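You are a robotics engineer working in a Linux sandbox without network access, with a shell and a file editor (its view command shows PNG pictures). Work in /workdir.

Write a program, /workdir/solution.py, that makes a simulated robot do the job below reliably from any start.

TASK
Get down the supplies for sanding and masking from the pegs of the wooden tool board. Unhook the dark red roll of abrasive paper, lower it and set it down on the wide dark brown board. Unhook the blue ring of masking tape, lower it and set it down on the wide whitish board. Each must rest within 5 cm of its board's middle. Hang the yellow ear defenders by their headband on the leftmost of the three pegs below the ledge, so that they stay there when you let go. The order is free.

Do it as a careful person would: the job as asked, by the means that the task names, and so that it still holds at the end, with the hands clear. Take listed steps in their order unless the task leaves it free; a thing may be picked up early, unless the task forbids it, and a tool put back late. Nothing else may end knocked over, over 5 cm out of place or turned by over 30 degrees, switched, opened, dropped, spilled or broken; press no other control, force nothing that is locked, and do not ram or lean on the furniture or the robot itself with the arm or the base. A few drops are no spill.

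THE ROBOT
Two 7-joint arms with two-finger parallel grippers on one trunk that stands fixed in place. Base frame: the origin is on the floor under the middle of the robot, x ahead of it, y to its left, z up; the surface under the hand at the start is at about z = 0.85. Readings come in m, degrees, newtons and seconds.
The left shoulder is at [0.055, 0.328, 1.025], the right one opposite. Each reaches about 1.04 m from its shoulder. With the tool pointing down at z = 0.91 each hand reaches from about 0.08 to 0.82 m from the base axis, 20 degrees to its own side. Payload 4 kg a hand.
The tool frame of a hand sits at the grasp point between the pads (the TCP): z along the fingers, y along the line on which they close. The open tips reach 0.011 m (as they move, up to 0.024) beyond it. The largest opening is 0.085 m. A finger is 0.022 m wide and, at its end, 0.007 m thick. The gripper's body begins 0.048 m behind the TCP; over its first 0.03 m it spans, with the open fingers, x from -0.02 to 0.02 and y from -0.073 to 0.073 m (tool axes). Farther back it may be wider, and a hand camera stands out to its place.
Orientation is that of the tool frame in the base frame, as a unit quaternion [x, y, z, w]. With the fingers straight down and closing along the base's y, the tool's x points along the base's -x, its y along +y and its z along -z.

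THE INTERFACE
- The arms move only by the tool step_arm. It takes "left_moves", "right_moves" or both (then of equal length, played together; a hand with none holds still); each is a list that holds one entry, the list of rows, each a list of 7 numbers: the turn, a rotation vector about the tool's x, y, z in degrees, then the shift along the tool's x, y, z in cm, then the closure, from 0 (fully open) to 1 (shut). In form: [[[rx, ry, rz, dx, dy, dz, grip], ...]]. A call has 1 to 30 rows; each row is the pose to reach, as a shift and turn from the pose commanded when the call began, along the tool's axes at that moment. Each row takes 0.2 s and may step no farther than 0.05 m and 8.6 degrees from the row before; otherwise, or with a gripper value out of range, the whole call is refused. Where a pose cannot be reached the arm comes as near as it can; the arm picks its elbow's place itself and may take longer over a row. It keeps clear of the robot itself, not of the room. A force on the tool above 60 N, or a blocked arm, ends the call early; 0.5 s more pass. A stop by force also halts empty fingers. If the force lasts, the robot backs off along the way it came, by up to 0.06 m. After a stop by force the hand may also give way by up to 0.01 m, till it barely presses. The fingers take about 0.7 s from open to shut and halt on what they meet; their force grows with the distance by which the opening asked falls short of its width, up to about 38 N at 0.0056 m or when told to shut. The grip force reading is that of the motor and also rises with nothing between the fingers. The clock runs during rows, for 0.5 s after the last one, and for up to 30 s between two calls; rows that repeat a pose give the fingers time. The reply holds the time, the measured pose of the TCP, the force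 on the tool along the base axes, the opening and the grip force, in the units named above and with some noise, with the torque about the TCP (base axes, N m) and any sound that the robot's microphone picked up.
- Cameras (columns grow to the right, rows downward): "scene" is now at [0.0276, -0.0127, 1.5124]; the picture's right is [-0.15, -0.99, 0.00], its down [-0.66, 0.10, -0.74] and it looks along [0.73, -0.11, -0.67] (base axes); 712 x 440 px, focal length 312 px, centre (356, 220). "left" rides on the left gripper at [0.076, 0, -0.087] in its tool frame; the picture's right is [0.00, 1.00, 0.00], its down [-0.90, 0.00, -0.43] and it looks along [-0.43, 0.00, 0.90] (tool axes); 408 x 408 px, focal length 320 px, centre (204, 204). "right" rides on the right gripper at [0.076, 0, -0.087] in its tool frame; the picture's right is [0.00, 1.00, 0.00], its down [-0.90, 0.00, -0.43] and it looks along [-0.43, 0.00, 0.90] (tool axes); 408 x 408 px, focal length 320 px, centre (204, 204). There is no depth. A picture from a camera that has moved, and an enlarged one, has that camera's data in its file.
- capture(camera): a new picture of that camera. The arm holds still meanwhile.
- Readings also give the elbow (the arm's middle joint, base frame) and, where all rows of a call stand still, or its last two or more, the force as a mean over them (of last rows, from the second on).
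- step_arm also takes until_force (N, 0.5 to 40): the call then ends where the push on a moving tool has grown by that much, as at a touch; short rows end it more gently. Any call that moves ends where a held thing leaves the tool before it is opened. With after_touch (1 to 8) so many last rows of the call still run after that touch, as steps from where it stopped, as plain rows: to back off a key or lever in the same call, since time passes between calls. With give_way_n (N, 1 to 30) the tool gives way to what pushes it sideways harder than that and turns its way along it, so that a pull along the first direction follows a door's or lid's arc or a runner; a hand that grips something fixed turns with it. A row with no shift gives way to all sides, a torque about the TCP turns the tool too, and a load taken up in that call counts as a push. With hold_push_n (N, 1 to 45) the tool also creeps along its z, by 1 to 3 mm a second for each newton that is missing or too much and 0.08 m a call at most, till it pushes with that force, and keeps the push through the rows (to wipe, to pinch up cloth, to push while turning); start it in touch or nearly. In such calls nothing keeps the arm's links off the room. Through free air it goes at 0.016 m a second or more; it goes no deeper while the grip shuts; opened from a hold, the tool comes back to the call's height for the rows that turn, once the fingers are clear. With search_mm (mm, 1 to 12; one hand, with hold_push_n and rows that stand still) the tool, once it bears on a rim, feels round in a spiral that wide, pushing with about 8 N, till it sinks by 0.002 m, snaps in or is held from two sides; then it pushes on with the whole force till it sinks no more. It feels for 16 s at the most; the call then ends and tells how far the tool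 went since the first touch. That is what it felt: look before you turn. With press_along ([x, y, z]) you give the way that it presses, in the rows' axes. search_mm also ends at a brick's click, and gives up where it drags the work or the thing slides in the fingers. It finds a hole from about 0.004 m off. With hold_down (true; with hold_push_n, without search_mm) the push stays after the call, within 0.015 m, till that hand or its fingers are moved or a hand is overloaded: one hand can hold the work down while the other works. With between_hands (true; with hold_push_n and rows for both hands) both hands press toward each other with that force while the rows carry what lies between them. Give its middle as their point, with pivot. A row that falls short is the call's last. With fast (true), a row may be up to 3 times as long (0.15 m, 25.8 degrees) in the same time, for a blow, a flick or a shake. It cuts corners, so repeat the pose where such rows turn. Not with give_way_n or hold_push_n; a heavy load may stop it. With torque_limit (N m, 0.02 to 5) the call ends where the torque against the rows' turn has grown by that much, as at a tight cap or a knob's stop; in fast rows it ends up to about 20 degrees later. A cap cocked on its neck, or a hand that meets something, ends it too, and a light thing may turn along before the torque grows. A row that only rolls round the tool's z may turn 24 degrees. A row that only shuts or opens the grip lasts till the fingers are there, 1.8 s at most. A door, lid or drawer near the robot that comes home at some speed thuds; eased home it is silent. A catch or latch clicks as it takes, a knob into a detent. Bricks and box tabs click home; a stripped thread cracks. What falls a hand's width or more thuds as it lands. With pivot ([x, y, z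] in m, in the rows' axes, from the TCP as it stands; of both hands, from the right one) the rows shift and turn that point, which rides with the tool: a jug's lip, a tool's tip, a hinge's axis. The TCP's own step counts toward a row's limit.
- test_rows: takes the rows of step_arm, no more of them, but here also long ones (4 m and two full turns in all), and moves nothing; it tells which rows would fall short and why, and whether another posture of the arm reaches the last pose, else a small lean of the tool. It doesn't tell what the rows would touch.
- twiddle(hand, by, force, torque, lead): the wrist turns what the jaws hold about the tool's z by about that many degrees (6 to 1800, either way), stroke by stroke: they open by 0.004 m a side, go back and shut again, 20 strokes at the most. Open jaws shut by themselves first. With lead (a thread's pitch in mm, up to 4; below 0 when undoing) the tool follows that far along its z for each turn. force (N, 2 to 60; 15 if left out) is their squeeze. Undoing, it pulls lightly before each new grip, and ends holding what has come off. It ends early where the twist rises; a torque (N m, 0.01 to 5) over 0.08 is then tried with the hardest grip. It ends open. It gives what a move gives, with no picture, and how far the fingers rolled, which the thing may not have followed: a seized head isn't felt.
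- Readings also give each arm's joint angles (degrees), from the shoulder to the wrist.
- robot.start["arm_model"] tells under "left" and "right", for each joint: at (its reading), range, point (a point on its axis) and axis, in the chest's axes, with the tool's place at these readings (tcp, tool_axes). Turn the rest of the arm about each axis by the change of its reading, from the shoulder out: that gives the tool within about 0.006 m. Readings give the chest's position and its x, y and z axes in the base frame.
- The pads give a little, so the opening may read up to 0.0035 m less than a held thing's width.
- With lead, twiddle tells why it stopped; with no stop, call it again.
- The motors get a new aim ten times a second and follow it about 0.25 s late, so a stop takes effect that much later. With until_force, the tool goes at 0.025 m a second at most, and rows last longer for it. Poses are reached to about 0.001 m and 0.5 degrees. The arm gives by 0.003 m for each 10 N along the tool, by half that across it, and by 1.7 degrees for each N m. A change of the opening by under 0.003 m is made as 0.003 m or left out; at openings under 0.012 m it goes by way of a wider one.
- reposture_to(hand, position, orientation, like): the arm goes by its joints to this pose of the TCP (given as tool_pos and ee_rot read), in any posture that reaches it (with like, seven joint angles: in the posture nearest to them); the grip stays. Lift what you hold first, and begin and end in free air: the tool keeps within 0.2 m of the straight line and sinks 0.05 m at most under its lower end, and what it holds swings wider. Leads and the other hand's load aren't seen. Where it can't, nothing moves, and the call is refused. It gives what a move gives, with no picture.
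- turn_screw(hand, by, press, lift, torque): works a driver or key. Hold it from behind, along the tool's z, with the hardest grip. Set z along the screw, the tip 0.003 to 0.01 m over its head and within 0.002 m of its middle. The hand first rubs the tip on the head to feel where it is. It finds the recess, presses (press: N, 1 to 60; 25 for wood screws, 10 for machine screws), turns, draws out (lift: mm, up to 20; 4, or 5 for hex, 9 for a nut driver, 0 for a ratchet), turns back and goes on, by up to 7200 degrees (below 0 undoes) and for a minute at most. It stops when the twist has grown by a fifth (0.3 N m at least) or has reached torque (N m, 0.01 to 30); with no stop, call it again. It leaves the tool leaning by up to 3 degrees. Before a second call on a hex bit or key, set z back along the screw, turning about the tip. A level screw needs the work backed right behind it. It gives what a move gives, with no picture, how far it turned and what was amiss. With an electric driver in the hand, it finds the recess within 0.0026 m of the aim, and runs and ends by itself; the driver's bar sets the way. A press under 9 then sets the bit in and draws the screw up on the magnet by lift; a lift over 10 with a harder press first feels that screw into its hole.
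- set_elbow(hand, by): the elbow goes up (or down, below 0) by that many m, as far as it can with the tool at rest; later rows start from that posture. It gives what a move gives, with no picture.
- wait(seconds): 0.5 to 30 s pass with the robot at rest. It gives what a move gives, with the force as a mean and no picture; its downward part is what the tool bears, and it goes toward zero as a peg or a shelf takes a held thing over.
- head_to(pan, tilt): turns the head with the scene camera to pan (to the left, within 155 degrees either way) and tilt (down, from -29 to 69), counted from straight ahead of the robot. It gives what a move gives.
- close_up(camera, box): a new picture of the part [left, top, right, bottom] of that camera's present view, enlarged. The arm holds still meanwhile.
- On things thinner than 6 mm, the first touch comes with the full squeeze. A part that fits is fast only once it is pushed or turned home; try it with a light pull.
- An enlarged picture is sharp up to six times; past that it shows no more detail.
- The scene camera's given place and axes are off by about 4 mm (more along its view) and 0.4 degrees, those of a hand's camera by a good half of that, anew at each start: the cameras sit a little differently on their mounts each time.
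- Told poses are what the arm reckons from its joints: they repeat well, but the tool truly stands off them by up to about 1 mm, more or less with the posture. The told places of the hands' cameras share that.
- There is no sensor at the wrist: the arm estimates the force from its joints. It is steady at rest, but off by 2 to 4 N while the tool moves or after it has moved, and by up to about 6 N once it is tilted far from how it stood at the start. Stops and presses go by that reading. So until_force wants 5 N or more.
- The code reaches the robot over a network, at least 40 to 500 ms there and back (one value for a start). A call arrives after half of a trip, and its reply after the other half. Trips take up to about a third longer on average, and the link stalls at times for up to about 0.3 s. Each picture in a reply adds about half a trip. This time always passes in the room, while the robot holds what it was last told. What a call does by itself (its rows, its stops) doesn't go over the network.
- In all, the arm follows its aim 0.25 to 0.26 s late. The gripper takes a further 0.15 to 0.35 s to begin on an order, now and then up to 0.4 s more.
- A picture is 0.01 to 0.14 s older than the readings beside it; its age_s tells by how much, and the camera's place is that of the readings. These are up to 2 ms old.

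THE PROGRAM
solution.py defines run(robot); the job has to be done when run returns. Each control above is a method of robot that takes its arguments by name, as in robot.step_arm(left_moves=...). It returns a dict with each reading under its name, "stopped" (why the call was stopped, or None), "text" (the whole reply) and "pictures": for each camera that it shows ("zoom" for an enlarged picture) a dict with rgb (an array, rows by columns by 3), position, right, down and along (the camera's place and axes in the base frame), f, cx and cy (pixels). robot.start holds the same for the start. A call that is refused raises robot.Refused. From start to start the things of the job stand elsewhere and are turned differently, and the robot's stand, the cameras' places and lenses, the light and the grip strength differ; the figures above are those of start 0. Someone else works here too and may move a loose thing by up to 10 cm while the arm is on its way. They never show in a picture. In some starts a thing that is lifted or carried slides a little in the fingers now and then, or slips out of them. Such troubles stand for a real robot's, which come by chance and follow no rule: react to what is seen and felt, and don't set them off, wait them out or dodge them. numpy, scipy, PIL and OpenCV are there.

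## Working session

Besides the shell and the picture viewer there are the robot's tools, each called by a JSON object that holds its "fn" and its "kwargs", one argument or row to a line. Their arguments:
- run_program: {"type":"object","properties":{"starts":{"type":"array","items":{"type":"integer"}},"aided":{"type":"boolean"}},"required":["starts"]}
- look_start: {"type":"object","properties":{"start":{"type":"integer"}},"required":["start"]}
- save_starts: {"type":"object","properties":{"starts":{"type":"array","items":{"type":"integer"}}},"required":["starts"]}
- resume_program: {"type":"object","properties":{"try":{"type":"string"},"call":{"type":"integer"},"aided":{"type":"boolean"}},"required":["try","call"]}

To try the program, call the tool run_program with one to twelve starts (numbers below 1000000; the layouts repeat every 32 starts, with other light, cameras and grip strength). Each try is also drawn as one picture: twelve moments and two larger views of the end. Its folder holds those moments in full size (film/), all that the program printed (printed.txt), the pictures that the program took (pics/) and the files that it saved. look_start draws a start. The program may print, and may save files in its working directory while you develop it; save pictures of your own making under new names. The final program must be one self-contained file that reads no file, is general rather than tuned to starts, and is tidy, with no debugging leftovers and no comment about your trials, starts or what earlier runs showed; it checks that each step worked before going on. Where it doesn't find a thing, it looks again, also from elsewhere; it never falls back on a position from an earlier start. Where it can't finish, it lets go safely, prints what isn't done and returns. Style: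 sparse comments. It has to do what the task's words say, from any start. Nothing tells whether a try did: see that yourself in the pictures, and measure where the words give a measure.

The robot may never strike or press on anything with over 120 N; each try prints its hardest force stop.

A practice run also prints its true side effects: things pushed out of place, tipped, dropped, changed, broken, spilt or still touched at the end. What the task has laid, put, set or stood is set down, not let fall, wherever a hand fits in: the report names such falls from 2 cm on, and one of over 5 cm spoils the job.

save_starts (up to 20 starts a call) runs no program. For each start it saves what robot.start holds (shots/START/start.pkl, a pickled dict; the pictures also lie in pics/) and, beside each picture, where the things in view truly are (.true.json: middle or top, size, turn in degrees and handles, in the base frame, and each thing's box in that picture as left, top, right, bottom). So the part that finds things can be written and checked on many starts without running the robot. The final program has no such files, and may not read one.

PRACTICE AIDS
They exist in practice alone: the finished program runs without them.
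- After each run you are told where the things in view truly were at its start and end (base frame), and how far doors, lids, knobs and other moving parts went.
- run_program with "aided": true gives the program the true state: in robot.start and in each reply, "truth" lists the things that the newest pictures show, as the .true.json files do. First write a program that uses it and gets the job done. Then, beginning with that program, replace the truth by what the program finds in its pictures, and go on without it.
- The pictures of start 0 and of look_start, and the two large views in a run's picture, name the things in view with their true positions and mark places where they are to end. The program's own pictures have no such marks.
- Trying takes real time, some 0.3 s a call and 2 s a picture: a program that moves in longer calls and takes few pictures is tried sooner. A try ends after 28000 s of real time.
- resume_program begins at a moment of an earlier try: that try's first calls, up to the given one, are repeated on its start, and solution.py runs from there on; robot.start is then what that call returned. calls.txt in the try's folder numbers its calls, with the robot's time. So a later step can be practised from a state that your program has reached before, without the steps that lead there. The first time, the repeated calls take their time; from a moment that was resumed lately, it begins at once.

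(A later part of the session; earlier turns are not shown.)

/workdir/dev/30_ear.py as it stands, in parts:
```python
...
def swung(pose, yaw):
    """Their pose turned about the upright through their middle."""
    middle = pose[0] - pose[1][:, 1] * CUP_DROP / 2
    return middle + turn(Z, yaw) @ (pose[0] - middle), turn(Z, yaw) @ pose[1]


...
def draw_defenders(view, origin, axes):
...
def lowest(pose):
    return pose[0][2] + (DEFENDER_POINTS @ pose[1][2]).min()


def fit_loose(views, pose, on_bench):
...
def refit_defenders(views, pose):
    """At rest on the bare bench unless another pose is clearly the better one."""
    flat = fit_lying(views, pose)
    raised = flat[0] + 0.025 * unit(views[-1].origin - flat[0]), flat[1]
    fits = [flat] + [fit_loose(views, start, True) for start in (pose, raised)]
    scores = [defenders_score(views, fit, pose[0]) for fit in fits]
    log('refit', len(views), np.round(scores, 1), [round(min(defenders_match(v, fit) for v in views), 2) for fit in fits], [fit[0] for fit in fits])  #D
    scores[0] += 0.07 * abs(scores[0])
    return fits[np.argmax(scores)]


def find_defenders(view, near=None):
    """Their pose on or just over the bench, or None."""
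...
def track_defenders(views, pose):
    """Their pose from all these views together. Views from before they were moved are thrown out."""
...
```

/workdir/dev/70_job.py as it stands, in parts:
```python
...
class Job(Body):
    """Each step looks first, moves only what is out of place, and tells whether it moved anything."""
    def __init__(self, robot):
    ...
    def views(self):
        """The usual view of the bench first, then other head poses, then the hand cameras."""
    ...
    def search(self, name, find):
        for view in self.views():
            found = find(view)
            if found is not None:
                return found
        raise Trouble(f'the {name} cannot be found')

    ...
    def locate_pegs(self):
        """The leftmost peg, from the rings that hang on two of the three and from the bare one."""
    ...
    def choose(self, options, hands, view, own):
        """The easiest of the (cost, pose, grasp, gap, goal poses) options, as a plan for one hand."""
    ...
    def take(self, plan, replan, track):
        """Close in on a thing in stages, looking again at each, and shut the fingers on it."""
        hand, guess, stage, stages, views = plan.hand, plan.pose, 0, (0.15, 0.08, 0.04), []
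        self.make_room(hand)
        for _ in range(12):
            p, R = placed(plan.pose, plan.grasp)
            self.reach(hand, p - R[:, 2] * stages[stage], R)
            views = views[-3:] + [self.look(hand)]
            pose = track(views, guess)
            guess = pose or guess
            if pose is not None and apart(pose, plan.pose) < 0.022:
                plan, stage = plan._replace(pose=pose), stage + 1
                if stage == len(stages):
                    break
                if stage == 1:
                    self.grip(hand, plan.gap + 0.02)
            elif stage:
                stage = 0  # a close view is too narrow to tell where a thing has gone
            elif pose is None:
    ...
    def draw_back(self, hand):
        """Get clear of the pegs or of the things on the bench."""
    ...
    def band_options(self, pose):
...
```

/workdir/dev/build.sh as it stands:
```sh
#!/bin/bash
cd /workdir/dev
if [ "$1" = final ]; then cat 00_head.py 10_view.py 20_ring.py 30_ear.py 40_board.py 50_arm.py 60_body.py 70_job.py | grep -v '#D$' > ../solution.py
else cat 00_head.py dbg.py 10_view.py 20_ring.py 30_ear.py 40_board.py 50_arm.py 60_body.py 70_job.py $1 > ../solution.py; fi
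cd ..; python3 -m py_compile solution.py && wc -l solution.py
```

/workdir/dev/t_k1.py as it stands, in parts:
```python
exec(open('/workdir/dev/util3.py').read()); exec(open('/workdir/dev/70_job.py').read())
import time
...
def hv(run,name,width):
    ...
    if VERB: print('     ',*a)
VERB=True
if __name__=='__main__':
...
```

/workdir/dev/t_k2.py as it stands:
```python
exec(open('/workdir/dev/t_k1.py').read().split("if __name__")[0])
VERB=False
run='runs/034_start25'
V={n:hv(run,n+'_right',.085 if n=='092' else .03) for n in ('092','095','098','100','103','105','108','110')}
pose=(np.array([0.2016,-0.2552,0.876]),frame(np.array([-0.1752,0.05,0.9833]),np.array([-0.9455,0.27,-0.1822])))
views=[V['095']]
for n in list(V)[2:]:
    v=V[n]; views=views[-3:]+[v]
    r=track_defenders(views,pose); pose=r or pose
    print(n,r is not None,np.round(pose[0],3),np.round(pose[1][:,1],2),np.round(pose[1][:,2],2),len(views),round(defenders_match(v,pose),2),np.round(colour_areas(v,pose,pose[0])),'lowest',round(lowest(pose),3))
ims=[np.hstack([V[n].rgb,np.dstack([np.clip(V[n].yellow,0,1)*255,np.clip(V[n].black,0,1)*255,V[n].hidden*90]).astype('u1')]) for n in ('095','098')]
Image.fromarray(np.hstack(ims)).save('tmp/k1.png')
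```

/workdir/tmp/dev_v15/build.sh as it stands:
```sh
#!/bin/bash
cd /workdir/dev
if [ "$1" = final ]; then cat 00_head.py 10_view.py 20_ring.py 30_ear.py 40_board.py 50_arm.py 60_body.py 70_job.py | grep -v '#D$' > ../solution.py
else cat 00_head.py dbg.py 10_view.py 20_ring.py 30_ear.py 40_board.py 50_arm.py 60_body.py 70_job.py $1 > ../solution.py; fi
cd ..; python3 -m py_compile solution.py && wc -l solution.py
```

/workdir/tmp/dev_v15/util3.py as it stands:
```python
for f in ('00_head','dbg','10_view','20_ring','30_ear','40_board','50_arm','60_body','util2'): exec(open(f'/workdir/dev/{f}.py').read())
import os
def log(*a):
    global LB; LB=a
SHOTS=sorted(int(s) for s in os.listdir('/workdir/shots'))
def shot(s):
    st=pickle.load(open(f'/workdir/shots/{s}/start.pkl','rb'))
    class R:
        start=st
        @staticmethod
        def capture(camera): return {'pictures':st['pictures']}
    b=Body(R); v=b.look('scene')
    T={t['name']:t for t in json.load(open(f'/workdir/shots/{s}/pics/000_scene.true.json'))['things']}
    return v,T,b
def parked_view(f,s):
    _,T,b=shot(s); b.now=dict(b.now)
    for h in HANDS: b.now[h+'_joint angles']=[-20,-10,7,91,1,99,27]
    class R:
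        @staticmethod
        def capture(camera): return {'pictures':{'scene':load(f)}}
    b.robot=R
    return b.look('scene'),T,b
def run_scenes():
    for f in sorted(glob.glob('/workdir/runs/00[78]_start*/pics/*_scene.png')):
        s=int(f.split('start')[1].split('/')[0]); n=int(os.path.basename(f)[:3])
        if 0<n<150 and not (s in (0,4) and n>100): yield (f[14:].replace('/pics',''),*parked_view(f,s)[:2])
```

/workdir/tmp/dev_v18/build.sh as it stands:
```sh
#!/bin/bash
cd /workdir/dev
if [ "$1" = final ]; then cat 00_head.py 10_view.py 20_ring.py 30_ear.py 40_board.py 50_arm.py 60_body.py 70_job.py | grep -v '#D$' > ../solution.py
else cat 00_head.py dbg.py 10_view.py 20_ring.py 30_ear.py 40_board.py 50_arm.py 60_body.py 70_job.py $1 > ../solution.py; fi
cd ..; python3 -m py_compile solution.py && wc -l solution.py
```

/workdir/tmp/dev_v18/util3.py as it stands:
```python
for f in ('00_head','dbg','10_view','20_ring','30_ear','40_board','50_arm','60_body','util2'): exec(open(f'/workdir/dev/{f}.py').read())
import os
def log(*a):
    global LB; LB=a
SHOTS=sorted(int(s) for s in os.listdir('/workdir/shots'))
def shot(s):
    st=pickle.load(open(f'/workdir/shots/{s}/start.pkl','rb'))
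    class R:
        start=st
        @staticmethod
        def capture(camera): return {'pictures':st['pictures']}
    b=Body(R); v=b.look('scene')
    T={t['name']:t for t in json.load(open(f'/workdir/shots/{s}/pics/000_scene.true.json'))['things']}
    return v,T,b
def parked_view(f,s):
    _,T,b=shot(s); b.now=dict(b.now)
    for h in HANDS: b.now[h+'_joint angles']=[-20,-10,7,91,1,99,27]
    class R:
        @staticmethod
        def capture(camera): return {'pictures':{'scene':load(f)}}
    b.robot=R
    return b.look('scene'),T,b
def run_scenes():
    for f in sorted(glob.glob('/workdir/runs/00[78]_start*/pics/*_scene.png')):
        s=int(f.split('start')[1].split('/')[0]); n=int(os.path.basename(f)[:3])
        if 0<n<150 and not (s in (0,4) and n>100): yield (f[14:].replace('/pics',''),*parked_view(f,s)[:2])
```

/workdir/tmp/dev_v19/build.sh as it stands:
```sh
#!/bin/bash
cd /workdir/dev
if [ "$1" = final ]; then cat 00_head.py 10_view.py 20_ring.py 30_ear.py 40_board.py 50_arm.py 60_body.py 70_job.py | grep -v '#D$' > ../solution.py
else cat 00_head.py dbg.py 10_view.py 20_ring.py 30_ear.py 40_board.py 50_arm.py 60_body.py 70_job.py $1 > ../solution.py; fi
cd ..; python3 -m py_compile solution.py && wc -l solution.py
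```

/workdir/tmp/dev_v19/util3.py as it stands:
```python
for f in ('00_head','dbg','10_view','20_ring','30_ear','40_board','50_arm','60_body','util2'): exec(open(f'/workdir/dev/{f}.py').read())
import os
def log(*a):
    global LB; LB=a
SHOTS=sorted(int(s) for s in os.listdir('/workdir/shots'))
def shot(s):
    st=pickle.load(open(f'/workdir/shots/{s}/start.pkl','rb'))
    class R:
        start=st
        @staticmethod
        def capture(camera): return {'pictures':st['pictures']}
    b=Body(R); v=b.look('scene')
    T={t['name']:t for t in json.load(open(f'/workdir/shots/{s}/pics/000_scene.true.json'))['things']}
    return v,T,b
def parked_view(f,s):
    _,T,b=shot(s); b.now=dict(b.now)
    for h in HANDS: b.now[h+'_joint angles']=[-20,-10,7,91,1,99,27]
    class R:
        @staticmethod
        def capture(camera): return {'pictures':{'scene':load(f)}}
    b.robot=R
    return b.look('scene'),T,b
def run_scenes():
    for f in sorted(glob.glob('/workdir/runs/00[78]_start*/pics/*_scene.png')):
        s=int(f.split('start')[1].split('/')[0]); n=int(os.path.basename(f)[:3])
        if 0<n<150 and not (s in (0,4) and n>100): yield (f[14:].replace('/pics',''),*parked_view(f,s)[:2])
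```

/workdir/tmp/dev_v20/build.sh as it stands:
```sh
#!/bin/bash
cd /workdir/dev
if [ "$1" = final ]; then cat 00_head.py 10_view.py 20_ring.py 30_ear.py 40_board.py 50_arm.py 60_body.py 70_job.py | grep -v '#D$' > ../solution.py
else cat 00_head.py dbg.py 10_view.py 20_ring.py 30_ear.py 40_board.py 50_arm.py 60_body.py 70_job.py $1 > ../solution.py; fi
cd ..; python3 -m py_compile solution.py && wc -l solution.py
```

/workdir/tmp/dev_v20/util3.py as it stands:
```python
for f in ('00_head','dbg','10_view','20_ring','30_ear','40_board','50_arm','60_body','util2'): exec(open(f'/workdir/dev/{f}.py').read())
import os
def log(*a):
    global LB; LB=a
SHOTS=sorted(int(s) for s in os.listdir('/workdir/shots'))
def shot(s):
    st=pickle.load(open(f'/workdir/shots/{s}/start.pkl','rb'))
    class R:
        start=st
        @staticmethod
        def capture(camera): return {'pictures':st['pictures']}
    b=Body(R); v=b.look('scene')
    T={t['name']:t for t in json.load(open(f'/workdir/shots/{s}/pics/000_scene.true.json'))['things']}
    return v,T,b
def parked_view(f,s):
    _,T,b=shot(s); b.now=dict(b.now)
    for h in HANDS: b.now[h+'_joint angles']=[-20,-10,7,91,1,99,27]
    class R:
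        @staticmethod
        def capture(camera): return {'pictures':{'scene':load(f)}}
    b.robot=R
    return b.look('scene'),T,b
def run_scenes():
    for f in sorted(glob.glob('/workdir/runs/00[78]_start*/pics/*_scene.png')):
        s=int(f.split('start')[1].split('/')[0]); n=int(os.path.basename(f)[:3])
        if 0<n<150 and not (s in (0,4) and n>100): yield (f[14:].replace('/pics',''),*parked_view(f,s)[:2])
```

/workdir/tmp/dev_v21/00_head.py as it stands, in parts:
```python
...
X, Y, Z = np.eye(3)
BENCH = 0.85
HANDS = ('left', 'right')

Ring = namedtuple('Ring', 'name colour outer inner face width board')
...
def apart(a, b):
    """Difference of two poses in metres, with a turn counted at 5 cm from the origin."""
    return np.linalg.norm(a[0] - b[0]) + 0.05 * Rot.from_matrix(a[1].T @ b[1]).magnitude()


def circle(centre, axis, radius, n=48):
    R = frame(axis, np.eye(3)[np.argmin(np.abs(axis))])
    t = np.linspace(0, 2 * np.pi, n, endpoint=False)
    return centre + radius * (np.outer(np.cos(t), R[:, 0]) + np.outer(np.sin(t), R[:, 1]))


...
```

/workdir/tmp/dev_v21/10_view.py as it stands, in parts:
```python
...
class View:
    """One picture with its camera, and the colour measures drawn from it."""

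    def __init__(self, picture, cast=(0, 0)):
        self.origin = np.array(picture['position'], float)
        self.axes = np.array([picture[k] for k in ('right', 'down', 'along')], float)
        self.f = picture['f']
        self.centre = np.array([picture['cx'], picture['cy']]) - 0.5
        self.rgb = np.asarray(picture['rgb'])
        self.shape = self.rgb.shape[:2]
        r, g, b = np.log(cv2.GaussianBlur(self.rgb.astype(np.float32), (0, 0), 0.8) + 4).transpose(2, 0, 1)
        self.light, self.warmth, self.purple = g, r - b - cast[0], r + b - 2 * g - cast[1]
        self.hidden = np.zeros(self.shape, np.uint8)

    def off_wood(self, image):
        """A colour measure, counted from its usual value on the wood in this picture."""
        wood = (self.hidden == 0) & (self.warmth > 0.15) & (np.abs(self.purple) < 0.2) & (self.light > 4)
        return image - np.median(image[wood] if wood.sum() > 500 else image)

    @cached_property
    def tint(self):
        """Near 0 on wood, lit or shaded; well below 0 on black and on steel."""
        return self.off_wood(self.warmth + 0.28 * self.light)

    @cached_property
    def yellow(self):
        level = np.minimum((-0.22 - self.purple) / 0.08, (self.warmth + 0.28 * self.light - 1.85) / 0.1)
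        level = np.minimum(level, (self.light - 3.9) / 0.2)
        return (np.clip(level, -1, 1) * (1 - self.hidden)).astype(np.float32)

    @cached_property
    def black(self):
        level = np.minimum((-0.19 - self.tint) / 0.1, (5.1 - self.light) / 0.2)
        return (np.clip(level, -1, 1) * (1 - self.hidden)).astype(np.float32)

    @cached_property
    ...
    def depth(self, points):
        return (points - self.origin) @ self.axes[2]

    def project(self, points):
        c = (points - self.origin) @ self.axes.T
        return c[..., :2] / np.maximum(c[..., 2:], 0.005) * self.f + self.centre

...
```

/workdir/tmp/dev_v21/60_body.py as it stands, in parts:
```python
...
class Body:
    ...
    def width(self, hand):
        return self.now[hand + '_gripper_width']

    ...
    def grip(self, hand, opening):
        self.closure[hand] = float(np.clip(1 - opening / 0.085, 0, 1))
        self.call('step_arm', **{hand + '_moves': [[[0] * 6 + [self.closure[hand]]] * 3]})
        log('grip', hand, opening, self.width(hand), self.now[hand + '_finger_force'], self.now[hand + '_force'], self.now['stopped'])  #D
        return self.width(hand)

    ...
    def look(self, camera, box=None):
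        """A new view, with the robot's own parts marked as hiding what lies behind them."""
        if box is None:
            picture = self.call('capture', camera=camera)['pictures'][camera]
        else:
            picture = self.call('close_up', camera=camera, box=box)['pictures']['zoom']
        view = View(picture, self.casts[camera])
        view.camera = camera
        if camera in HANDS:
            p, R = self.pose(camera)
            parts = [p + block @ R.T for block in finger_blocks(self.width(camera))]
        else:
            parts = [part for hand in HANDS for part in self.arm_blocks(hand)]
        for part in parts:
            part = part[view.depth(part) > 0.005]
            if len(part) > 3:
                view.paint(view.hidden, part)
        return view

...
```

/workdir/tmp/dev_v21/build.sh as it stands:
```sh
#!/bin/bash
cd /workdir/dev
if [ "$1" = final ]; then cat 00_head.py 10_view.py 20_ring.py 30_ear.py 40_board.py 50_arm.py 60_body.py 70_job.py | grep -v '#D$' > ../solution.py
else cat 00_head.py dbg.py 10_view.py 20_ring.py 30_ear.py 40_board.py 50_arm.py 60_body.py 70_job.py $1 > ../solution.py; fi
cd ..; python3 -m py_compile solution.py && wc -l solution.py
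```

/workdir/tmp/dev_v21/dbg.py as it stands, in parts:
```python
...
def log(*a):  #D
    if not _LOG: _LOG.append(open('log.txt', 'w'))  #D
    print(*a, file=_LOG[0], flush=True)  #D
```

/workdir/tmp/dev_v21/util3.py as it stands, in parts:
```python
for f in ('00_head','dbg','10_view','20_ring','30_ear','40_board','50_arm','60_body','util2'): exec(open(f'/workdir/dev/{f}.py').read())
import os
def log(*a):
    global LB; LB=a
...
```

View /workdir/tmp/k1.png

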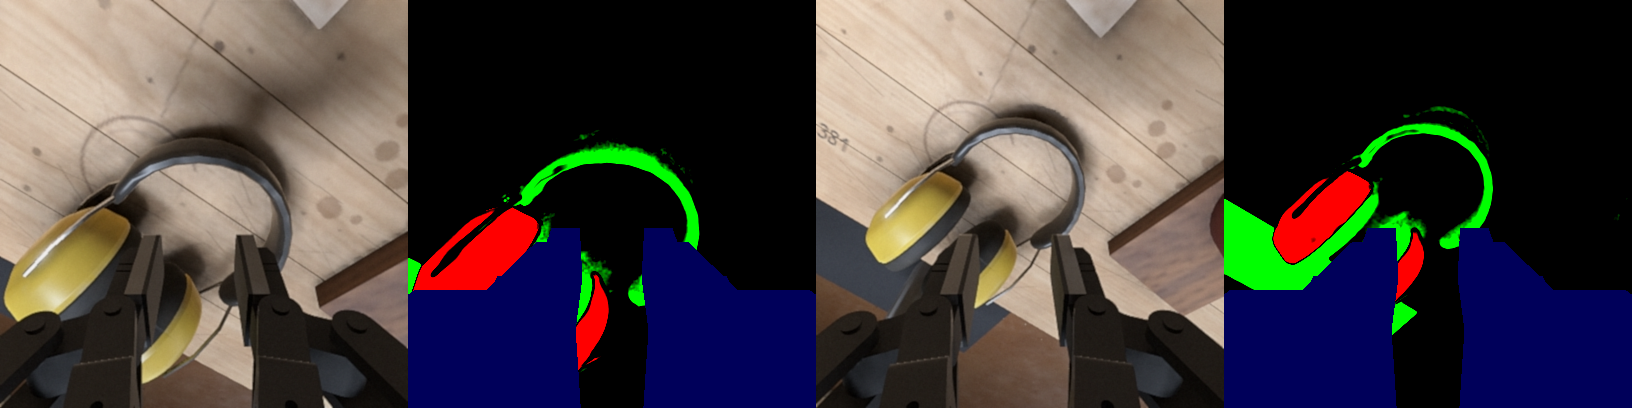

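```bash
cd /workdir && cat > dev/t_k4.py <<'E'
exec(open('/workdir/dev/t_k1.py').read().split("if __name__")[0])
ims=[]
for run,name,tip in (('runs/034_start25','081_scene',.92),('runs/034_start21','079_scene',.97),('runs/034_start25','105_right',.92),('runs/034_start25','098_right',.92)):
    v=hv(run,name,.03); im=v.rgb.copy()
    for d,c in ((.68,(255,0,0)),(.70,(0,255,0)),(.72,(0,0,255)),(.74,(255,0,255))):
        pts=np.array([[tip-d,y,BENCH] for y in np.arange(-.8,.6,.02)])
        for u in v.project(pts[v.depth(pts)>.02]): cv2.circle(im,tuple(np.round(u).astype(int).tolist()),1,c,-1)
    ims.append(im)
W=max(ims[0].shape[1]*2,816)
b=np.hstack(ims[2:]); b=np.pad(b,((0,0),(0,W-b.shape[1]),(0,0)))
Image.fromarray(np.vstack([np.hstack(ims[:2]),b])).save('tmp/k1.png')
E
python3 dev/t_k4.py
```

```text
(no output)
```

View /workdir/tmp/k1.png

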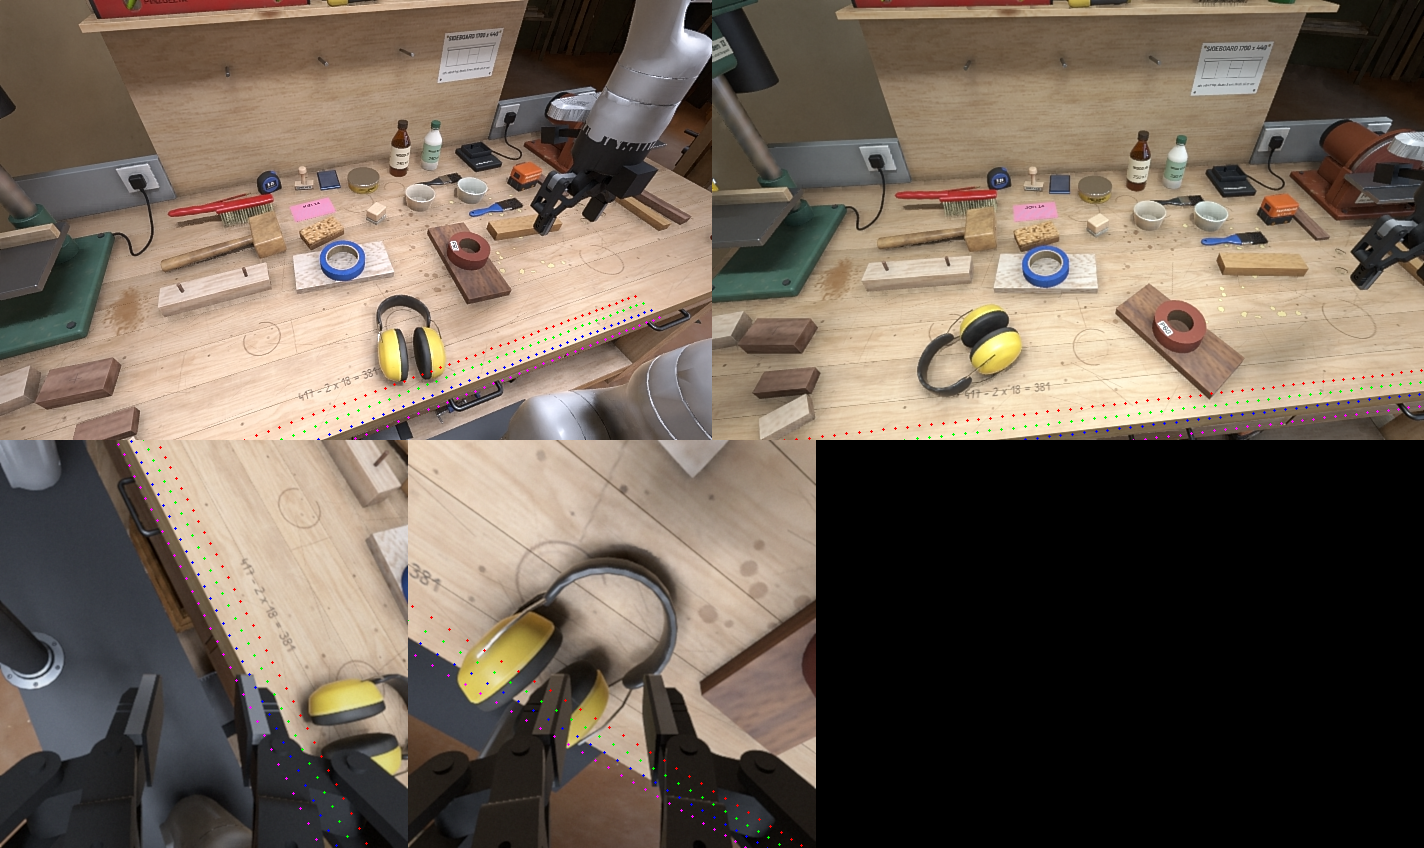

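```bash
cd /workdir && cp -r dev tmp/dev_v22 && python3 - <<'E'
import re
def sub(f,a,b):
    s=open(f).read(); assert s.count(a)==1,(f,a,s.count(a)); open(f,'w').write(s.replace(a,b))
sub('dev/00_head.py',"BENCH = 0.85\n","BENCH = 0.85\nBENCH_DEPTH = 0.73  # from its front edge to the tips of the pegs\n")
sub('dev/10_view.py',"    def __init__(self, picture, cast=(0, 0)):\n","    def __init__(self, picture, cast=(0, 0), edge=-np.inf):\n")
sub('dev/10_view.py',"        self.hidden = np.zeros(self.shape, np.uint8)\n","        self.hidden = np.zeros(self.shape, np.uint8)\n        self.edge = edge\n")
sub('dev/10_view.py','''    @cached_property
    def black(self):
        level = np.minimum((-0.19 - self.tint) / 0.1, (5.1 - self.light) / 0.2)
        return (np.clip(level, -1, 1) * (1 - self.hidden)).astype(np.float32)
''','''    @cached_property
    def black(self):
        """Above 0 on black things, but not on the dark floor that shows past the bench's front edge."""
        pixels = (np.dstack(np.indices(self.shape)[::-1]) - self.centre) / self.f
        x, _, z = np.moveaxis(pixels @ self.axes[:2] + self.axes[2], -1, 0)
        ahead = self.origin[0] + x * (BENCH - self.origin[2]) / np.minimum(z, -1e-3)
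        level = np.minimum((-0.19 - self.tint) / 0.1, (5.1 - self.light) / 0.2)
        return (np.clip(level, -1, ahead > self.edge) * (1 - self.hidden)).astype(np.float32)
''')
sub('dev/60_body.py',"        view = View(picture, self.casts[camera])\n","        view = View(picture, self.casts[camera], -np.inf if self.peg is None else self.peg[0] - BENCH_DEPTH)\n")
sub('dev/30_ear.py',"    fits = [flat] + [fit_loose(views, start, True) for start in (pose, raised)]\n",
"    loose = [fit_loose(views, start, True) for start in (pose, raised)]\n    fits = [flat] + [fit for fit in loose if lowest(fit) < BENCH + 0.05]\n")
sub('dev/70_job.py',"            guess = pose or guess\n","            if pose is not None and (stage == 0 or apart(pose, plan.pose) < 0.13):\n                guess = pose\n")
E
sed -i 's/colour_cast(load(f.{run}\/pics\/000_{cam}.png.)))/colour_cast(load(f"{run}\/pics\/000_{cam}.png")),EDGE)/; s/^VERB=True/VERB=True; EDGE=0.19/' dev/t_k1.py; grep -n EDGE dev/t_k1.py; python3 dev/t_k2.py;  python3 dev/t_k1.py | cut -c1-220 | head -24
```

```text
6:    v=View(load(f'{run}/pics/{name}.png'),colour_cast(load(f"{run}/pics/000_{cam}.png")),EDGE)
15:VERB=True; EDGE=0.19
098 True [ 0.2   -0.258  0.876] [-0.95  0.24 -0.18] [-0.18  0.04  0.98] 2 0.93 [17. 52.] lowest 0.85
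100 True [ 0.354 -0.302  0.876] [ 0.95 -0.26 -0.18] [ 0.18 -0.05  0.98] 1 0.92 [64. 69.] lowest 0.85
103 True [ 0.355 -0.301  0.876] [ 0.95 -0.26 -0.18] [ 0.18 -0.05  0.98] 2 0.93 [12. 21.] lowest 0.85
105 True [ 0.356 -0.3    0.876] [ 0.95 -0.24 -0.18] [ 0.18 -0.04  0.98] 3 0.95 [20. 32.] lowest 0.85
108 False [ 0.356 -0.3    0.876] [ 0.95 -0.24 -0.18] [ 0.18 -0.04  0.98] 1 0.0 [0. 0.] lowest 0.85
110 False [ 0.356 -0.3    0.876] [ 0.95 -0.24 -0.18] [ 0.18 -0.04  0.98] 1 0.0 [0. 0.] lowest 0.85
      refit 1 [183.5 184.5 182.8] [0.9, 0.91, 0.9] [array([ 0.3488, -0.2464,  0.876 ]), array([ 0.3487, -0.246 ,  0.8761]), array([ 0.3493, -0.2447,  0.8766])]
      defenders [ 0.3488 -0.2464  0.876 ] [ 0.9455 -0.2698 -0.1822] [ 0.1752 -0.05    0.9833] 0.9 [57.7275 68.0473] 183.50226755776976
[ 0.3488 -0.2464  0.876 ] [ 0.9455 -0.2698 -0.1822]
      refit 1 [197.3 197.4 190.8] [0.92, 0.92, 0.89] [array([ 0.3533, -0.3004,  0.876 ]), array([ 0.3533, -0.3004,  0.8761]), array([ 0.3492, -0.2976,  0.8827])]
      defenders [ 0.3533 -0.3004  0.876 ] [ 0.9513 -0.2488 -0.1822] [ 0.1763 -0.0461  0.9833] 0.92 [64.3083 68.6976] 197.31422624215514
later [ 0.3533 -0.3004  0.876 ] [ 0.9513 -0.2488 -0.1822]
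      refit 1 [112.6 112.4 112.4] [0.96, 0.95, 0.95] [array([ 0.3523, -0.2447,  0.876 ]), array([ 0.3527, -0.2445,  0.8765]), array([ 0.3527, -0.2444,  0.8772])]
      track [ 0.3523 -0.2447  0.876 ] [ 0.9502 -0.2528 -0.1822] [ 0.1761 -0.0469  0.9833] [0.96]
092 [ 0.4062 -0.2968  1.0299] True [ 0.3523 -0.2447  0.876 ] [ 0.9502 -0.2528 -0.1822] [ 0.1761 -0.0469  0.9833] 1 0.9563164108618654 [37.2415 36.2851] true 0.021420866081060256 [-46.5291 -43.7347]
      refit 2 [15.  15.7 10.1] [0.09, 0.09, 0.09] [array([ 0.3519, -0.2443,  0.876 ]), array([ 0.3522, -0.2444,  0.8775]), array([ 0.3541, -0.2447,  0.8853])]
      track [ 0.3519 -0.2443  0.876 ] [ 0.9519 -0.2463 -0.1822] [ 0.1764 -0.0456  0.9833] [0.96, 0.09]
      refit 1 [-28.9  -8.2  -8.4] [0.19, 0.3, 0.22] [array([ 0.2805, -0.2347,  0.876 ]), array([ 0.3046, -0.2345,  0.9041]), array([ 0.2921, -0.2424,  0.8994])]
      track [ 0.3046 -0.2345  0.9041] [ 0.6489 -0.4329 -0.6257] [ 0.6075 -0.2004  0.7687] [0.3]
      refit 1 [50.2 50.9 51.9] [0.88, 0.88, 0.9] [array([ 0.2009, -0.2566,  0.876 ]), array([ 0.1999, -0.2574,  0.8796]), array([ 0.1981, -0.2575,  0.8948])]
      defenders [ 0.2009 -0.2566  0.876 ] [-0.9492  0.2566 -0.1822] [-0.1759  0.0476  0.9833] 0.88 [ 2.951  44.3125] 14.754916696973847
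095 [ 0.398  -0.2906  0.9611] False [ 0.3523 -0.2447  0.876 ] [ 0.9502 -0.2528 -0.1822] [ 0.1761 -0.0469  0.9833] 1 0.08593819574316502 [-36.8675  -7.8101] true 0.7792702849882012 [ 9.6188 24.2239]
      refit 2 [64.1 -8.1 64. ] [0.9, 0.22, 0.9] [array([ 0.3576, -0.3   ,  0.876 ]), array([ 0.2773, -0.2694,  0.9097]), array([ 0.3576, -0.3002,  0.8763])]
      track [ 0.3576 -0.3     0.876 ] [ 0.9503 -0.2524 -0.1822] [ 0.1761 -0.0468  0.9833] [0.9, 0.93]
098 [ 0.4106 -0.2943  1.0297] True [ 0.3576 -0.3     0.876 ] [ 0.9503 -0.2524 -0.1822] [ 0.1761 -0.0468  0.9833] 2 0.9284993270524899 [25.4421 33.7432] true 0.8466065845135184 [19.7201 31.2255]
      refit 3 [108.5 108.8 108.8] [0.9, 0.9, 0.9] [array([ 0.3562, -0.2999,  0.876 ]), array([ 0.3561, -0.2997,  0.876 ]), array([ 0.3563, -0.2997,  0.876 ])]
      track [ 0.3562 -0.2999  0.876 ] [ 0.9526 -0.2435 -0.1822] [ 0.1766 -0.0451  0.9833] [0.9, 0.92, 0.91]
100 [ 0.1868 -0.1243  1.0436] True [ 0.3562 -0.2999  0.876 ] [ 0.9526 -0.2435 -0.1822] [ 0.1766 -0.0451  0.9833] 3 0.9135281202499578 [61.3147 68.0945] true 0.9105458221024259 [62.993  67.4489]
      refit 4 [92.6 92.8 92.7] [0.9, 0.9, 0.91] [array([ 0.3562, -0.2999,  0.876 ]), array([ 0.3563, -0.2997,  0.8759]), array([ 0.3565, -0.2996,  0.876 ])]
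      track [ 0.3562 -0.2999  0.876 ] [ 0.9526 -0.2435 -0.1822] [ 0.1766 -0.0451  0.9833] [0.9, 0.92, 0.91, 0.95]
```

```bash
cd /workdir && cat > dev/exp8.py <<'E'


# test harness: approaches the ear defenders from a false belief, without gripping
class Done(Exception):
    pass
def run(robot):
    job = Job(robot); job.locate_pegs()
    rng = np.random.default_rng(int(np.asarray(robot.start['pictures']['scene']['rgb']).sum()))
    def feel(*a): raise Done
    job.feel = feel
    out = []
    for k in range(8):
        job.overview = None; job.failed_grasps = []
        true, view = job.search('ear defenders', lambda view: (seen := find_defenders(view)) and (seen, view))
        while True:
            a, r = rng.uniform(0, 6.283), rng.uniform(.04, .1)
            false = swung((true[0] + r * np.array([np.cos(a), np.sin(a), 0]), true[1]), rng.uniform(-15, 15))
            if false[0][0] > job.peg[0] - 0.68: break
        S = {'n': 0, 'res': []}
        def track(views, pose):
            S['n'] += 1
            if S['n'] <= k % 2:
                del views[:]
                return false
            res = track_defenders(views, pose)
            S['res'].append(None if res is None else round(apart(res, true), 3))
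            return res
        def replan(pose, hands, view):
            S['res'].append('P')
            return job.choose(job.band_options(pose), hands, view, np.minimum(draw_defenders(view, *pose), 1))
        try:
            job.take(replan(false, HANDS, view), replan, track)
        except Done:
            end = 'ok'
        except Trouble as t:
            end = str(t)
        log('TRIAL', k, round(r, 3), S['res'][1:], end)
        for hand in HANDS:
            job.draw_back(hand)
            if job.width(hand) < 0.08: job.grip(hand, 0.085)
E
dev/build.sh exp8.py
```

```text
1476 solution.py
```

{"fn": "run_program", "kwargs": {
  "starts": [57,62,54,56,59,61],
  "aided": false
}}

```text
start 57: the program ran to its end; ended at 217 s after 131 calls; force stops 0; side effects: none; picture: runs/036_start57/film.png
truly, at the start (base frame, m): abrasive roll middle [0.92, -0.25, 1.207], turned -78.0 degrees; walnut board middle [0.469, -0.477, 0.861], turned 175.0 degrees; masking tape middle [0.922, 0.0, 1.194], turned -103.0 degrees; ash board middle [0.55, -0.17, 0.86], turned -96.0 degrees; ear defenders middle [0.319, -0.238, 0.891], turned -105.0 degrees; left peg top [0.96, 0.0, 1.229], turned -90.0 degrees; walnut offcut middle [0.33, 0.32, 0.862], turned -90.0 degrees; walnut block middle [0.43, 0.38, 0.867], turned -96.0 degrees; drill guard middle [0.602, 0.502, 1.189], turned to 0.0 degrees (shut 0.0, open 100.0); ash offcut middle [0.265, 0.29, 0.862], turned -60.0 degrees; drill chuck middle [0.65, 0.5, 1.192], turned to 0.0 degrees (shut 0.0, open 360.0); ash block middle [0.45, 0.52, 0.867], turned -82.0 degrees; left dowel middle [0.57, 0.2, 0.898], slid to 0.0 (shut 0.0, open 0.014); drill quill middle [0.65, 0.5, 1.284],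 slid to -0.0 (shut 0.0, open 0.06); dowelled rail middle [0.57, 0.13, 0.87], turned -90.0 degrees; drill feed lever middle [0.674, 0.422, 1.376], turned to -0.0 degrees (shut 0.0, open 100.0)
truly, at the end (base frame, m): abrasive roll middle [0.92, -0.25, 1.207], turned -78.0 degrees; walnut board middle [0.469, -0.477, 0.861], turned 175.0 degrees; masking tape middle [0.922, 0.0, 1.194], turned -103.0 degrees; ash board middle [0.55, -0.17, 0.86], turned -96.0 degrees; ear defenders middle [0.336, -0.332, 0.891], turned -96.0 degrees; left peg top [0.96, 0.0, 1.229], turned -90.0 degrees; felt polishing block middle [0.7, -0.32, 0.871], turned -57.0 degrees; middle bench drawer middle [0.429, -0.375, 0.695], slid to 0.0 (shut 0.0, open 0.36); drill guard middle [0.602, 0.502, 1.189], turned to 0.0 degrees (shut 0.0, open 100.0); walnut offcut middle [0.33, 0.32, 0.862], turned -90.0 degrees; oil dish middle [0.72, -0.47, 0.873], turned -90.0 degrees; ash offcut middle [0.265, 0.29, 0.862], turned -60.0 degrees; walnut block middle [0.43, 0.38, 0.867], turned -96.0 degrees; ash block middle [0.45, 0.52, 0.867], turned -82.0 degrees; oak rail middle [0.52, -0.7, 0.865], turned -97.0 degrees; sanding block middle [0.68, -0.15, 0.865], turned -73.0 degrees
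truly, parts that move: drill guard turns from 0 (shut) to 100 (open) degrees: 0 at the start, 0 to 0 on the way, 0 at the end; drill chuck turns from 0 (shut) to 360 (open) degrees: 0 at the start, 0 to 0 on the way, 0 at the end; left dowel slides from 0 (shut) to 14 (open) mm: 0 at the start, 0 to 0 on the way, 0 at the end; drill quill slides from 0 (shut) to 60 (open) mm: -0 at the start, -0 to -0 on the way, -0 at the end; drill feed lever turns from 0 (shut) to 100 (open) degrees: -0 at the start, -0 to -0 on the way, -0 at the end; middle bench drawer slides from 0 (shut) to 360 (open) mm: 0 at the start, 0 to 0 on the way, 0 at the end; right dowel slides from 0 (shut) to 14 (open) mm: 0 at the start, 0 to 0 on the way, 0 at the end

start 62: the program ran to its end; ended at 318 s after 149 calls; force stops 0; side effects: none; picture: runs/036_start62/film.png
truly, at the start (base frame, m): abrasive roll middle [0.92, -0.35, 1.207], turned -78.0 degrees; walnut board middle [0.406, -0.481, 0.861], turned -89.0 degrees; masking tape middle [0.922, -0.1, 1.194], turned -103.0 degrees; ash board middle [0.55, -0.27, 0.86], turned -96.0 degrees; ear defenders middle [0.311, -0.016, 0.891], turned -10.0 degrees; left peg top [0.96, -0.1, 1.229], turned -90.0 degrees; walnut block middle [0.43, 0.28, 0.867], turned -96.0 degrees; ash block middle [0.45, 0.42, 0.867], turned -82.0 degrees; walnut offcut middle [0.33, 0.22, 0.862], turned -90.0 degrees; ash offcut middle [0.265, 0.19, 0.862], turned -60.0 degrees; left dowel middle [0.57, 0.1, 0.898], slid to 0.0 (shut 0.0, open 0.014); sanding block middle [0.68, -0.25, 0.865], turned -73.0 degrees; right dowel middle [0.57, -0.04, 0.898], slid to 0.0 (shut 0.0, open 0.014); felt polishing block middle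 [0.7, -0.42, 0.871], turned -57.0 degrees; dowelled rail middle [0.57, 0.03, 0.87], turned -90.0 degrees
truly, at the end (base frame, m): abrasive roll middle [0.92, -0.35, 1.207], turned -78.0 degrees; walnut board middle [0.406, -0.481, 0.861], turned -89.0 degrees; masking tape middle [0.922, -0.1, 1.194], turned -103.0 degrees; ash board middle [0.55, -0.27, 0.86], turned -96.0 degrees; ear defenders middle [0.311, -0.016, 0.891], turned -10.0 degrees; left peg top [0.96, -0.1, 1.229], turned -90.0 degrees; ash offcut middle [0.265, 0.19, 0.862], turned -60.0 degrees; walnut offcut middle [0.33, 0.22, 0.862], turned -90.0 degrees; left dowel middle [0.57, 0.1, 0.898], slid to 0.0 (shut 0.0, open 0.014); dowelled rail middle [0.57, 0.03, 0.87], turned -90.0 degrees; right dowel middle [0.57, -0.04, 0.898], slid to 0.0 (shut 0.0, open 0.014); walnut block middle [0.43, 0.28, 0.867], turned -96.0 degrees; left bench drawer middle [0.429, 0.115, 0.695], slid to 0.0 (shut 0.0, open 0.36); ash block middle [0.45, 0.42, 0.867], turned -82.0 degrees; wooden mallet middle [0.7, 0.01, 0.88], turned -87.0 degrees
truly, parts that move: left dowel slides from 0 (shut) to 14 (open) mm: 0 at the start, 0 to 0 on the way, 0 at the end; right dowel slides from 0 (shut) to 14 (open) mm: 0 at the start, 0 to 0 on the way, 0 at the end; left bench drawer slides from 0 (shut) to 360 (open) mm: 0 at the start, 0 to 0 on the way, 0 at the end

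start 54: the program ran to its end; ended at 297 s after 151 calls; force stops 0; side effects: none; picture: runs/036_start54/film.png
truly, at the start (base frame, m): abrasive roll middle [0.92, -0.25, 1.207], turned -78.0 degrees; walnut board middle [0.405, -0.463, 0.861], turned 167.0 degrees; masking tape middle [0.922, 0.0, 1.194], turned -103.0 degrees; ash board middle [0.475, -0.226, 0.86], turned -1.0 degrees; ear defenders middle [0.343, 0.039, 0.891], turned 144.0 degrees; left peg top [0.96, 0.0, 1.229], turned -90.0 degrees; walnut offcut middle [0.33, 0.32, 0.862], turned -90.0 degrees; walnut block middle [0.43, 0.38, 0.867], turned -96.0 degrees; ash offcut middle [0.265, 0.29, 0.862], turned -60.0 degrees; ash block middle [0.45, 0.52, 0.867], turned -82.0 degrees; left dowel middle [0.57, 0.2, 0.898], slid to 0.0 (shut 0.0, open 0.014); dowelled rail middle [0.57, 0.13, 0.87], turned -90.0 degrees; right dowel middle [0.57, 0.06, 0.898], slid to 0.0 (shut 0.0, open 0.014); felt polishing block middle [0.7, -0.32, 0.871], turned -57.0 degrees; middle bench drawer middle [0.429, -0.375, 0.695], slid to 0.0 (shut 0.0, open 0.36); sanding block middle [0.68, -0.15, 0.865], turned -73.0 degrees
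truly, at the end (base frame, m): abrasive roll middle [0.92, -0.25, 1.207], turned -78.0 degrees; walnut board middle [0.405, -0.463, 0.861], turned 167.0 degrees; masking tape middle [0.922, 0.0, 1.194], turned -103.0 degrees; ash board middle [0.475, -0.226, 0.86], turned -1.0 degrees; ear defenders middle [0.343, 0.039, 0.891], turned 144.0 degrees; left peg top [0.96, 0.0, 1.229], turned -90.0 degrees; right dowel middle [0.57, 0.06, 0.898], slid to 0.0 (shut 0.0, open 0.014); dowelled rail middle [0.57, 0.13, 0.87], turned -90.0 degrees; left dowel middle [0.57, 0.2, 0.898], slid to 0.0 (shut 0.0, open 0.014); ash offcut middle [0.265, 0.29, 0.862], turned -60.0 degrees; walnut offcut middle [0.33, 0.32, 0.862], turned -90.0 degrees; sanding block middle [0.68, -0.15, 0.865], turned -73.0 degrees; wooden mallet middle [0.7, 0.11, 0.88], turned -87.0 degrees; left bench drawer middle [0.429, 0.215, 0.695], slid to 0.0 (shut 0.0, open 0.36)
truly, parts that move: left dowel slides from 0 (shut) to 14 (open) mm: 0 at the start, 0 to 0 on the way, 0 at the end; right dowel slides from 0 (shut) to 14 (open) mm: 0 at the start, 0 to 0 on the way, 0 at the end; middle bench drawer slides from 0 (shut) to 360 (open) mm: 0 at the start, 0 to 0 on the way, 0 at the end; left bench drawer slides from 0 (shut) to 360 (open) mm: 0 at the start, 0 to 0 on the way, 0 at the end

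start 56: the program ran to its end; ended at 345 s after 145 calls; force stops 0; side effects: none; picture: runs/036_start56/film.png
truly, at the start (base frame, m): abrasive roll middle [0.92, -0.25, 1.207], turned -78.0 degrees; walnut board middle [0.567, -0.443, 0.861], turned 84.0 degrees; masking tape middle [0.922, 0.0, 1.194], turned -103.0 degrees; ash board middle [0.53, -0.156, 0.86], turned -97.0 degrees; ear defenders middle [0.349, -0.219, 0.891], turned 175.0 degrees; left peg top [0.96, 0.0, 1.229], turned -90.0 degrees; walnut offcut middle [0.33, 0.32, 0.862], turned -90.0 degrees; walnut block middle [0.43, 0.38, 0.867], turned -96.0 degrees; drill guard middle [0.602, 0.502, 1.189], turned to 0.0 degrees (shut 0.0, open 100.0); ash offcut middle [0.265, 0.29, 0.862], turned -60.0 degrees; drill chuck middle [0.65, 0.5, 1.192], turned to 0.0 degrees (shut 0.0, open 360.0); ash block middle [0.45, 0.52, 0.867], turned -82.0 degrees; left dowel middle [0.57, 0.2, 0.898], slid to 0.0 (shut 0.0, open 0.014); drill quill middle [0.65, 0.5, 1.284], slid to -0.0 (shut 0.0, open 0.06); dowelled rail middle [0.57, 0.13, 0.87], turned -90.0 degrees; drill feed lever middle [0.674, 0.422, 1.376], turned to -0.0 degrees (shut 0.0, open 100.0)
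truly, at the end (base frame, m): abrasive roll middle [0.92, -0.25, 1.207], turned -78.0 degrees; walnut board middle [0.567, -0.443, 0.861], turned 84.0 degrees; masking tape middle [0.922, 0.0, 1.194], turned -103.0 degrees; ash board middle [0.53, -0.156, 0.86], turned -97.0 degrees; ear defenders middle [0.349, -0.219, 0.891], turned 175.0 degrees; left peg top [0.96, 0.0, 1.229], turned -90.0 degrees; drill guard middle [0.602, 0.502, 1.189], turned to 0.0 degrees (shut 0.0, open 100.0); walnut offcut middle [0.33, 0.32, 0.862], turned -90.0 degrees; middle bench drawer middle [0.429, -0.375, 0.695], slid to 0.0 (shut 0.0, open 0.36); ash offcut middle [0.265, 0.29, 0.862], turned -60.0 degrees; walnut block middle [0.43, 0.38, 0.867], turned -96.0 degrees; ash block middle [0.45, 0.52, 0.867], turned -82.0 degrees; drill chuck middle [0.65, 0.5, 1.192], turned to 0.0 degrees (shut 0.0, open 360.0); drill quill middle [0.65, 0.5, 1.284], slid to -0.0 (shut 0.0, open 0.06); felt polishing block middle [0.7, -0.32, 0.871], turned -57.0 degrees; sanding block middle [0.68, -0.15, 0.865], turned -73.0 degrees
truly, parts that move: drill guard turns from 0 (shut) to 100 (open) degrees: 0 at the start, 0 to 0 on the way, 0 at the end; drill chuck turns from 0 (shut) to 360 (open) degrees: 0 at the start, 0 to 0 on the way, 0 at the end; left dowel slides from 0 (shut) to 14 (open) mm: 0 at the start, 0 to 0 on the way, 0 at the end; drill quill slides from 0 (shut) to 60 (open) mm: -0 at the start, -0 to -0 on the way, -0 at the end; drill feed lever turns from 0 (shut) to 100 (open) degrees: -0 at the start, -0 to -0 on the way, -0 at the end; middle bench drawer slides from 0 (shut) to 360 (open) mm: 0 at the start, 0 to 0 on the way, 0 at the end; right dowel slides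 from 0 (shut) to 14 (open) mm: 0 at the start, 0 to 0 on the way, 0 at the end

start 59: the program ran to its end; ended at 315 s after 147 calls; force stops 0; side effects: none; picture: runs/036_start59/film.png
truly, at the start (base frame, m): abrasive roll middle [0.97, -0.1, 1.207], turned -78.0 degrees; walnut board middle [0.42, -0.285, 0.861], turned -126.0 degrees; masking tape middle [0.972, 0.15, 1.194], turned -103.0 degrees; ash board middle [0.551, -0.004, 0.86], turned 98.0 degrees; ear defenders middle [0.348, 0.148, 0.891], turned 2.0 degrees; left peg top [1.01, 0.15, 1.229], turned -90.0 degrees; ash offcut middle [0.315, 0.44, 0.862], turned -60.0 degrees; walnut offcut middle [0.38, 0.47, 0.862], turned -90.0 degrees; left dowel middle [0.62, 0.35, 0.898], slid to 0.0 (shut 0.0, open 0.014); walnut block middle [0.48, 0.53, 0.867], turned -96.0 degrees; right dowel middle [0.62, 0.21, 0.898], slid to 0.0 (shut 0.0, open 0.014); dowelled rail middle [0.62, 0.28, 0.87], turned -90.0 degrees; oak rail middle [0.57, -0.55, 0.865], turned -97.0 degrees; ash block middle [0.5, 0.67, 0.867], turned -82.0 degrees; left bench drawer middle [0.479, 0.365, 0.695], slid to 0.0 (shut 0.0, open 0.36); glue brush middle [0.67, -0.53, 0.857], turned -90.0 degrees
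truly, at the end (base frame, m): abrasive roll middle [0.97, -0.1, 1.207], turned -78.0 degrees; walnut board middle [0.42, -0.285, 0.861], turned -126.0 degrees; masking tape middle [0.972, 0.15, 1.194], turned -103.0 degrees; ash board middle [0.551, -0.004, 0.86], turned 98.0 degrees; ear defenders middle [0.348, 0.148, 0.891], turned 2.0 degrees; left peg top [1.01, 0.15, 1.229], turned -90.0 degrees; ash offcut middle [0.315, 0.44, 0.862], turned -60.0 degrees; walnut offcut middle [0.38, 0.47, 0.862], turned -90.0 degrees; dowelled rail middle [0.62, 0.28, 0.87], turned -90.0 degrees; left dowel middle [0.62, 0.35, 0.898], slid to 0.0 (shut 0.0, open 0.014); walnut block middle [0.48, 0.53, 0.867], turned -96.0 degrees; left bench drawer middle [0.479, 0.365, 0.695], slid to 0.0 (shut 0.0, open 0.36); oak rail middle [0.57, -0.55, 0.865], turned -97.0 degrees
truly, parts that move: left dowel slides from 0 (shut) to 14 (open) mm: 0 at the start, 0 to 0 on the way, 0 at the end; right dowel slides from 0 (shut) to 14 (open) mm: 0 at the start, 0 to 0 on the way, 0 at the end; left bench drawer slides from 0 (shut) to 360 (open) mm: 0 at the start, 0 to 0 on the way, 0 at the end; drill guard turns from 0 (shut) to 100 (open) degrees: 0 at the start, 0 to 0 on the way, 0 at the end; middle bench drawer slides from 0 (shut) to 360 (open) mm: 0 at the start, 0 to 0 on the way, 0 at the end

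start 61: the program ran to its end; ended at 359 s after 156 calls; force stops 0; side effects: none; picture: runs/036_start61/film.png
truly, at the start (base frame, m): abrasive roll middle [0.92, -0.25, 1.207], turned -78.0 degrees; walnut board middle [0.426, -0.417, 0.861], turned 6.0 degrees; masking tape middle [0.922, 0.0, 1.194], turned -103.0 degrees; ash board middle [0.498, -0.206, 0.86], turned -92.0 degrees; ear defenders middle [0.352, 0.118, 0.891], turned 70.0 degrees; left peg top [0.96, 0.0, 1.229], turned -90.0 degrees; walnut offcut middle [0.33, 0.32, 0.862], turned -90.0 degrees; walnut block middle [0.43, 0.38, 0.867], turned -96.0 degrees; drill guard middle [0.602, 0.502, 1.189], turned to 0.0 degrees (shut 0.0, open 100.0); ash offcut middle [0.265, 0.29, 0.862], turned -60.0 degrees; drill chuck middle [0.65, 0.5, 1.192], turned to 0.0 degrees (shut 0.0, open 360.0); ash block middle [0.45, 0.52, 0.867], turned -82.0 degrees; left dowel middle [0.57, 0.2, 0.898], slid to 0.0 (shut 0.0, open 0.014); drill quill middle [0.65, 0.5, 1.284], slid to -0.0 (shut 0.0, open 0.06); dowelled rail middle [0.57, 0.13, 0.87], turned -90.0 degrees; drill feed lever middle [0.674, 0.422, 1.376], turned to -0.0 degrees (shut 0.0, open 100.0)
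truly, at the end (base frame, m): abrasive roll middle [0.92, -0.25, 1.207], turned -78.0 degrees; walnut board middle [0.426, -0.417, 0.861], turned 6.0 degrees; masking tape middle [0.922, 0.0, 1.194], turned -103.0 degrees; ear defenders middle [0.298, 0.075, 0.891], turned 65.0 degrees; left peg top [0.96, 0.0, 1.229], turned -90.0 degrees; ash offcut middle [0.265, 0.29, 0.862], turned -60.0 degrees; walnut offcut middle [0.33, 0.32, 0.862], turned -90.0 degrees; drill guard middle [0.602, 0.502, 1.189], turned to 0.0 degrees (shut 0.0, open 100.0); walnut block middle [0.43, 0.38, 0.867], turned -96.0 degrees; left dowel middle [0.57, 0.2, 0.898], slid to 0.0 (shut 0.0, open 0.014); dowelled rail middle [0.57, 0.13, 0.87], turned -90.0 degrees; ash block middle [0.45, 0.52, 0.867], turned -82.0 degrees; left bench drawer middle [0.429, 0.215, 0.695], slid to 0.0 (shut 0.0, open 0.36); drill chuck middle [0.65, 0.5, 1.192], turned to 0.0 degrees (shut 0.0, open 360.0); drill quill middle [0.65, 0.5, 1.284], slid to -0.0 (shut 0.0, open 0.06)
truly, parts that move: drill guard turns from 0 (shut) to 100 (open) degrees: 0 at the start, 0 to 0 on the way, 0 at the end; drill chuck turns from 0 (shut) to 360 (open) degrees: 0 at the start, 0 to 0 on the way, 0 at the end; left dowel slides from 0 (shut) to 14 (open) mm: 0 at the start, 0 to 0 on the way, 0 at the end; drill quill slides from 0 (shut) to 60 (open) mm: -0 at the start, -0 to -0 on the way, -0 at the end; drill feed lever turns from 0 (shut) to 100 (open) degrees: -0 at the start, -0 to -0 on the way, -0 at the end; middle bench drawer slides from 0 (shut) to 360 (open) mm: 0 at the start, 0 to 0 on the way, 0 at the end; right dowel slides from 0 (shut) to 14 (open) mm: 0 at the start, 0 to 0 on the way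, 0 at the end; left bench drawer slides from 0 (shut) to 360 (open) mm: 0 at the start, 0 to 0 on the way, 0 at the end
```

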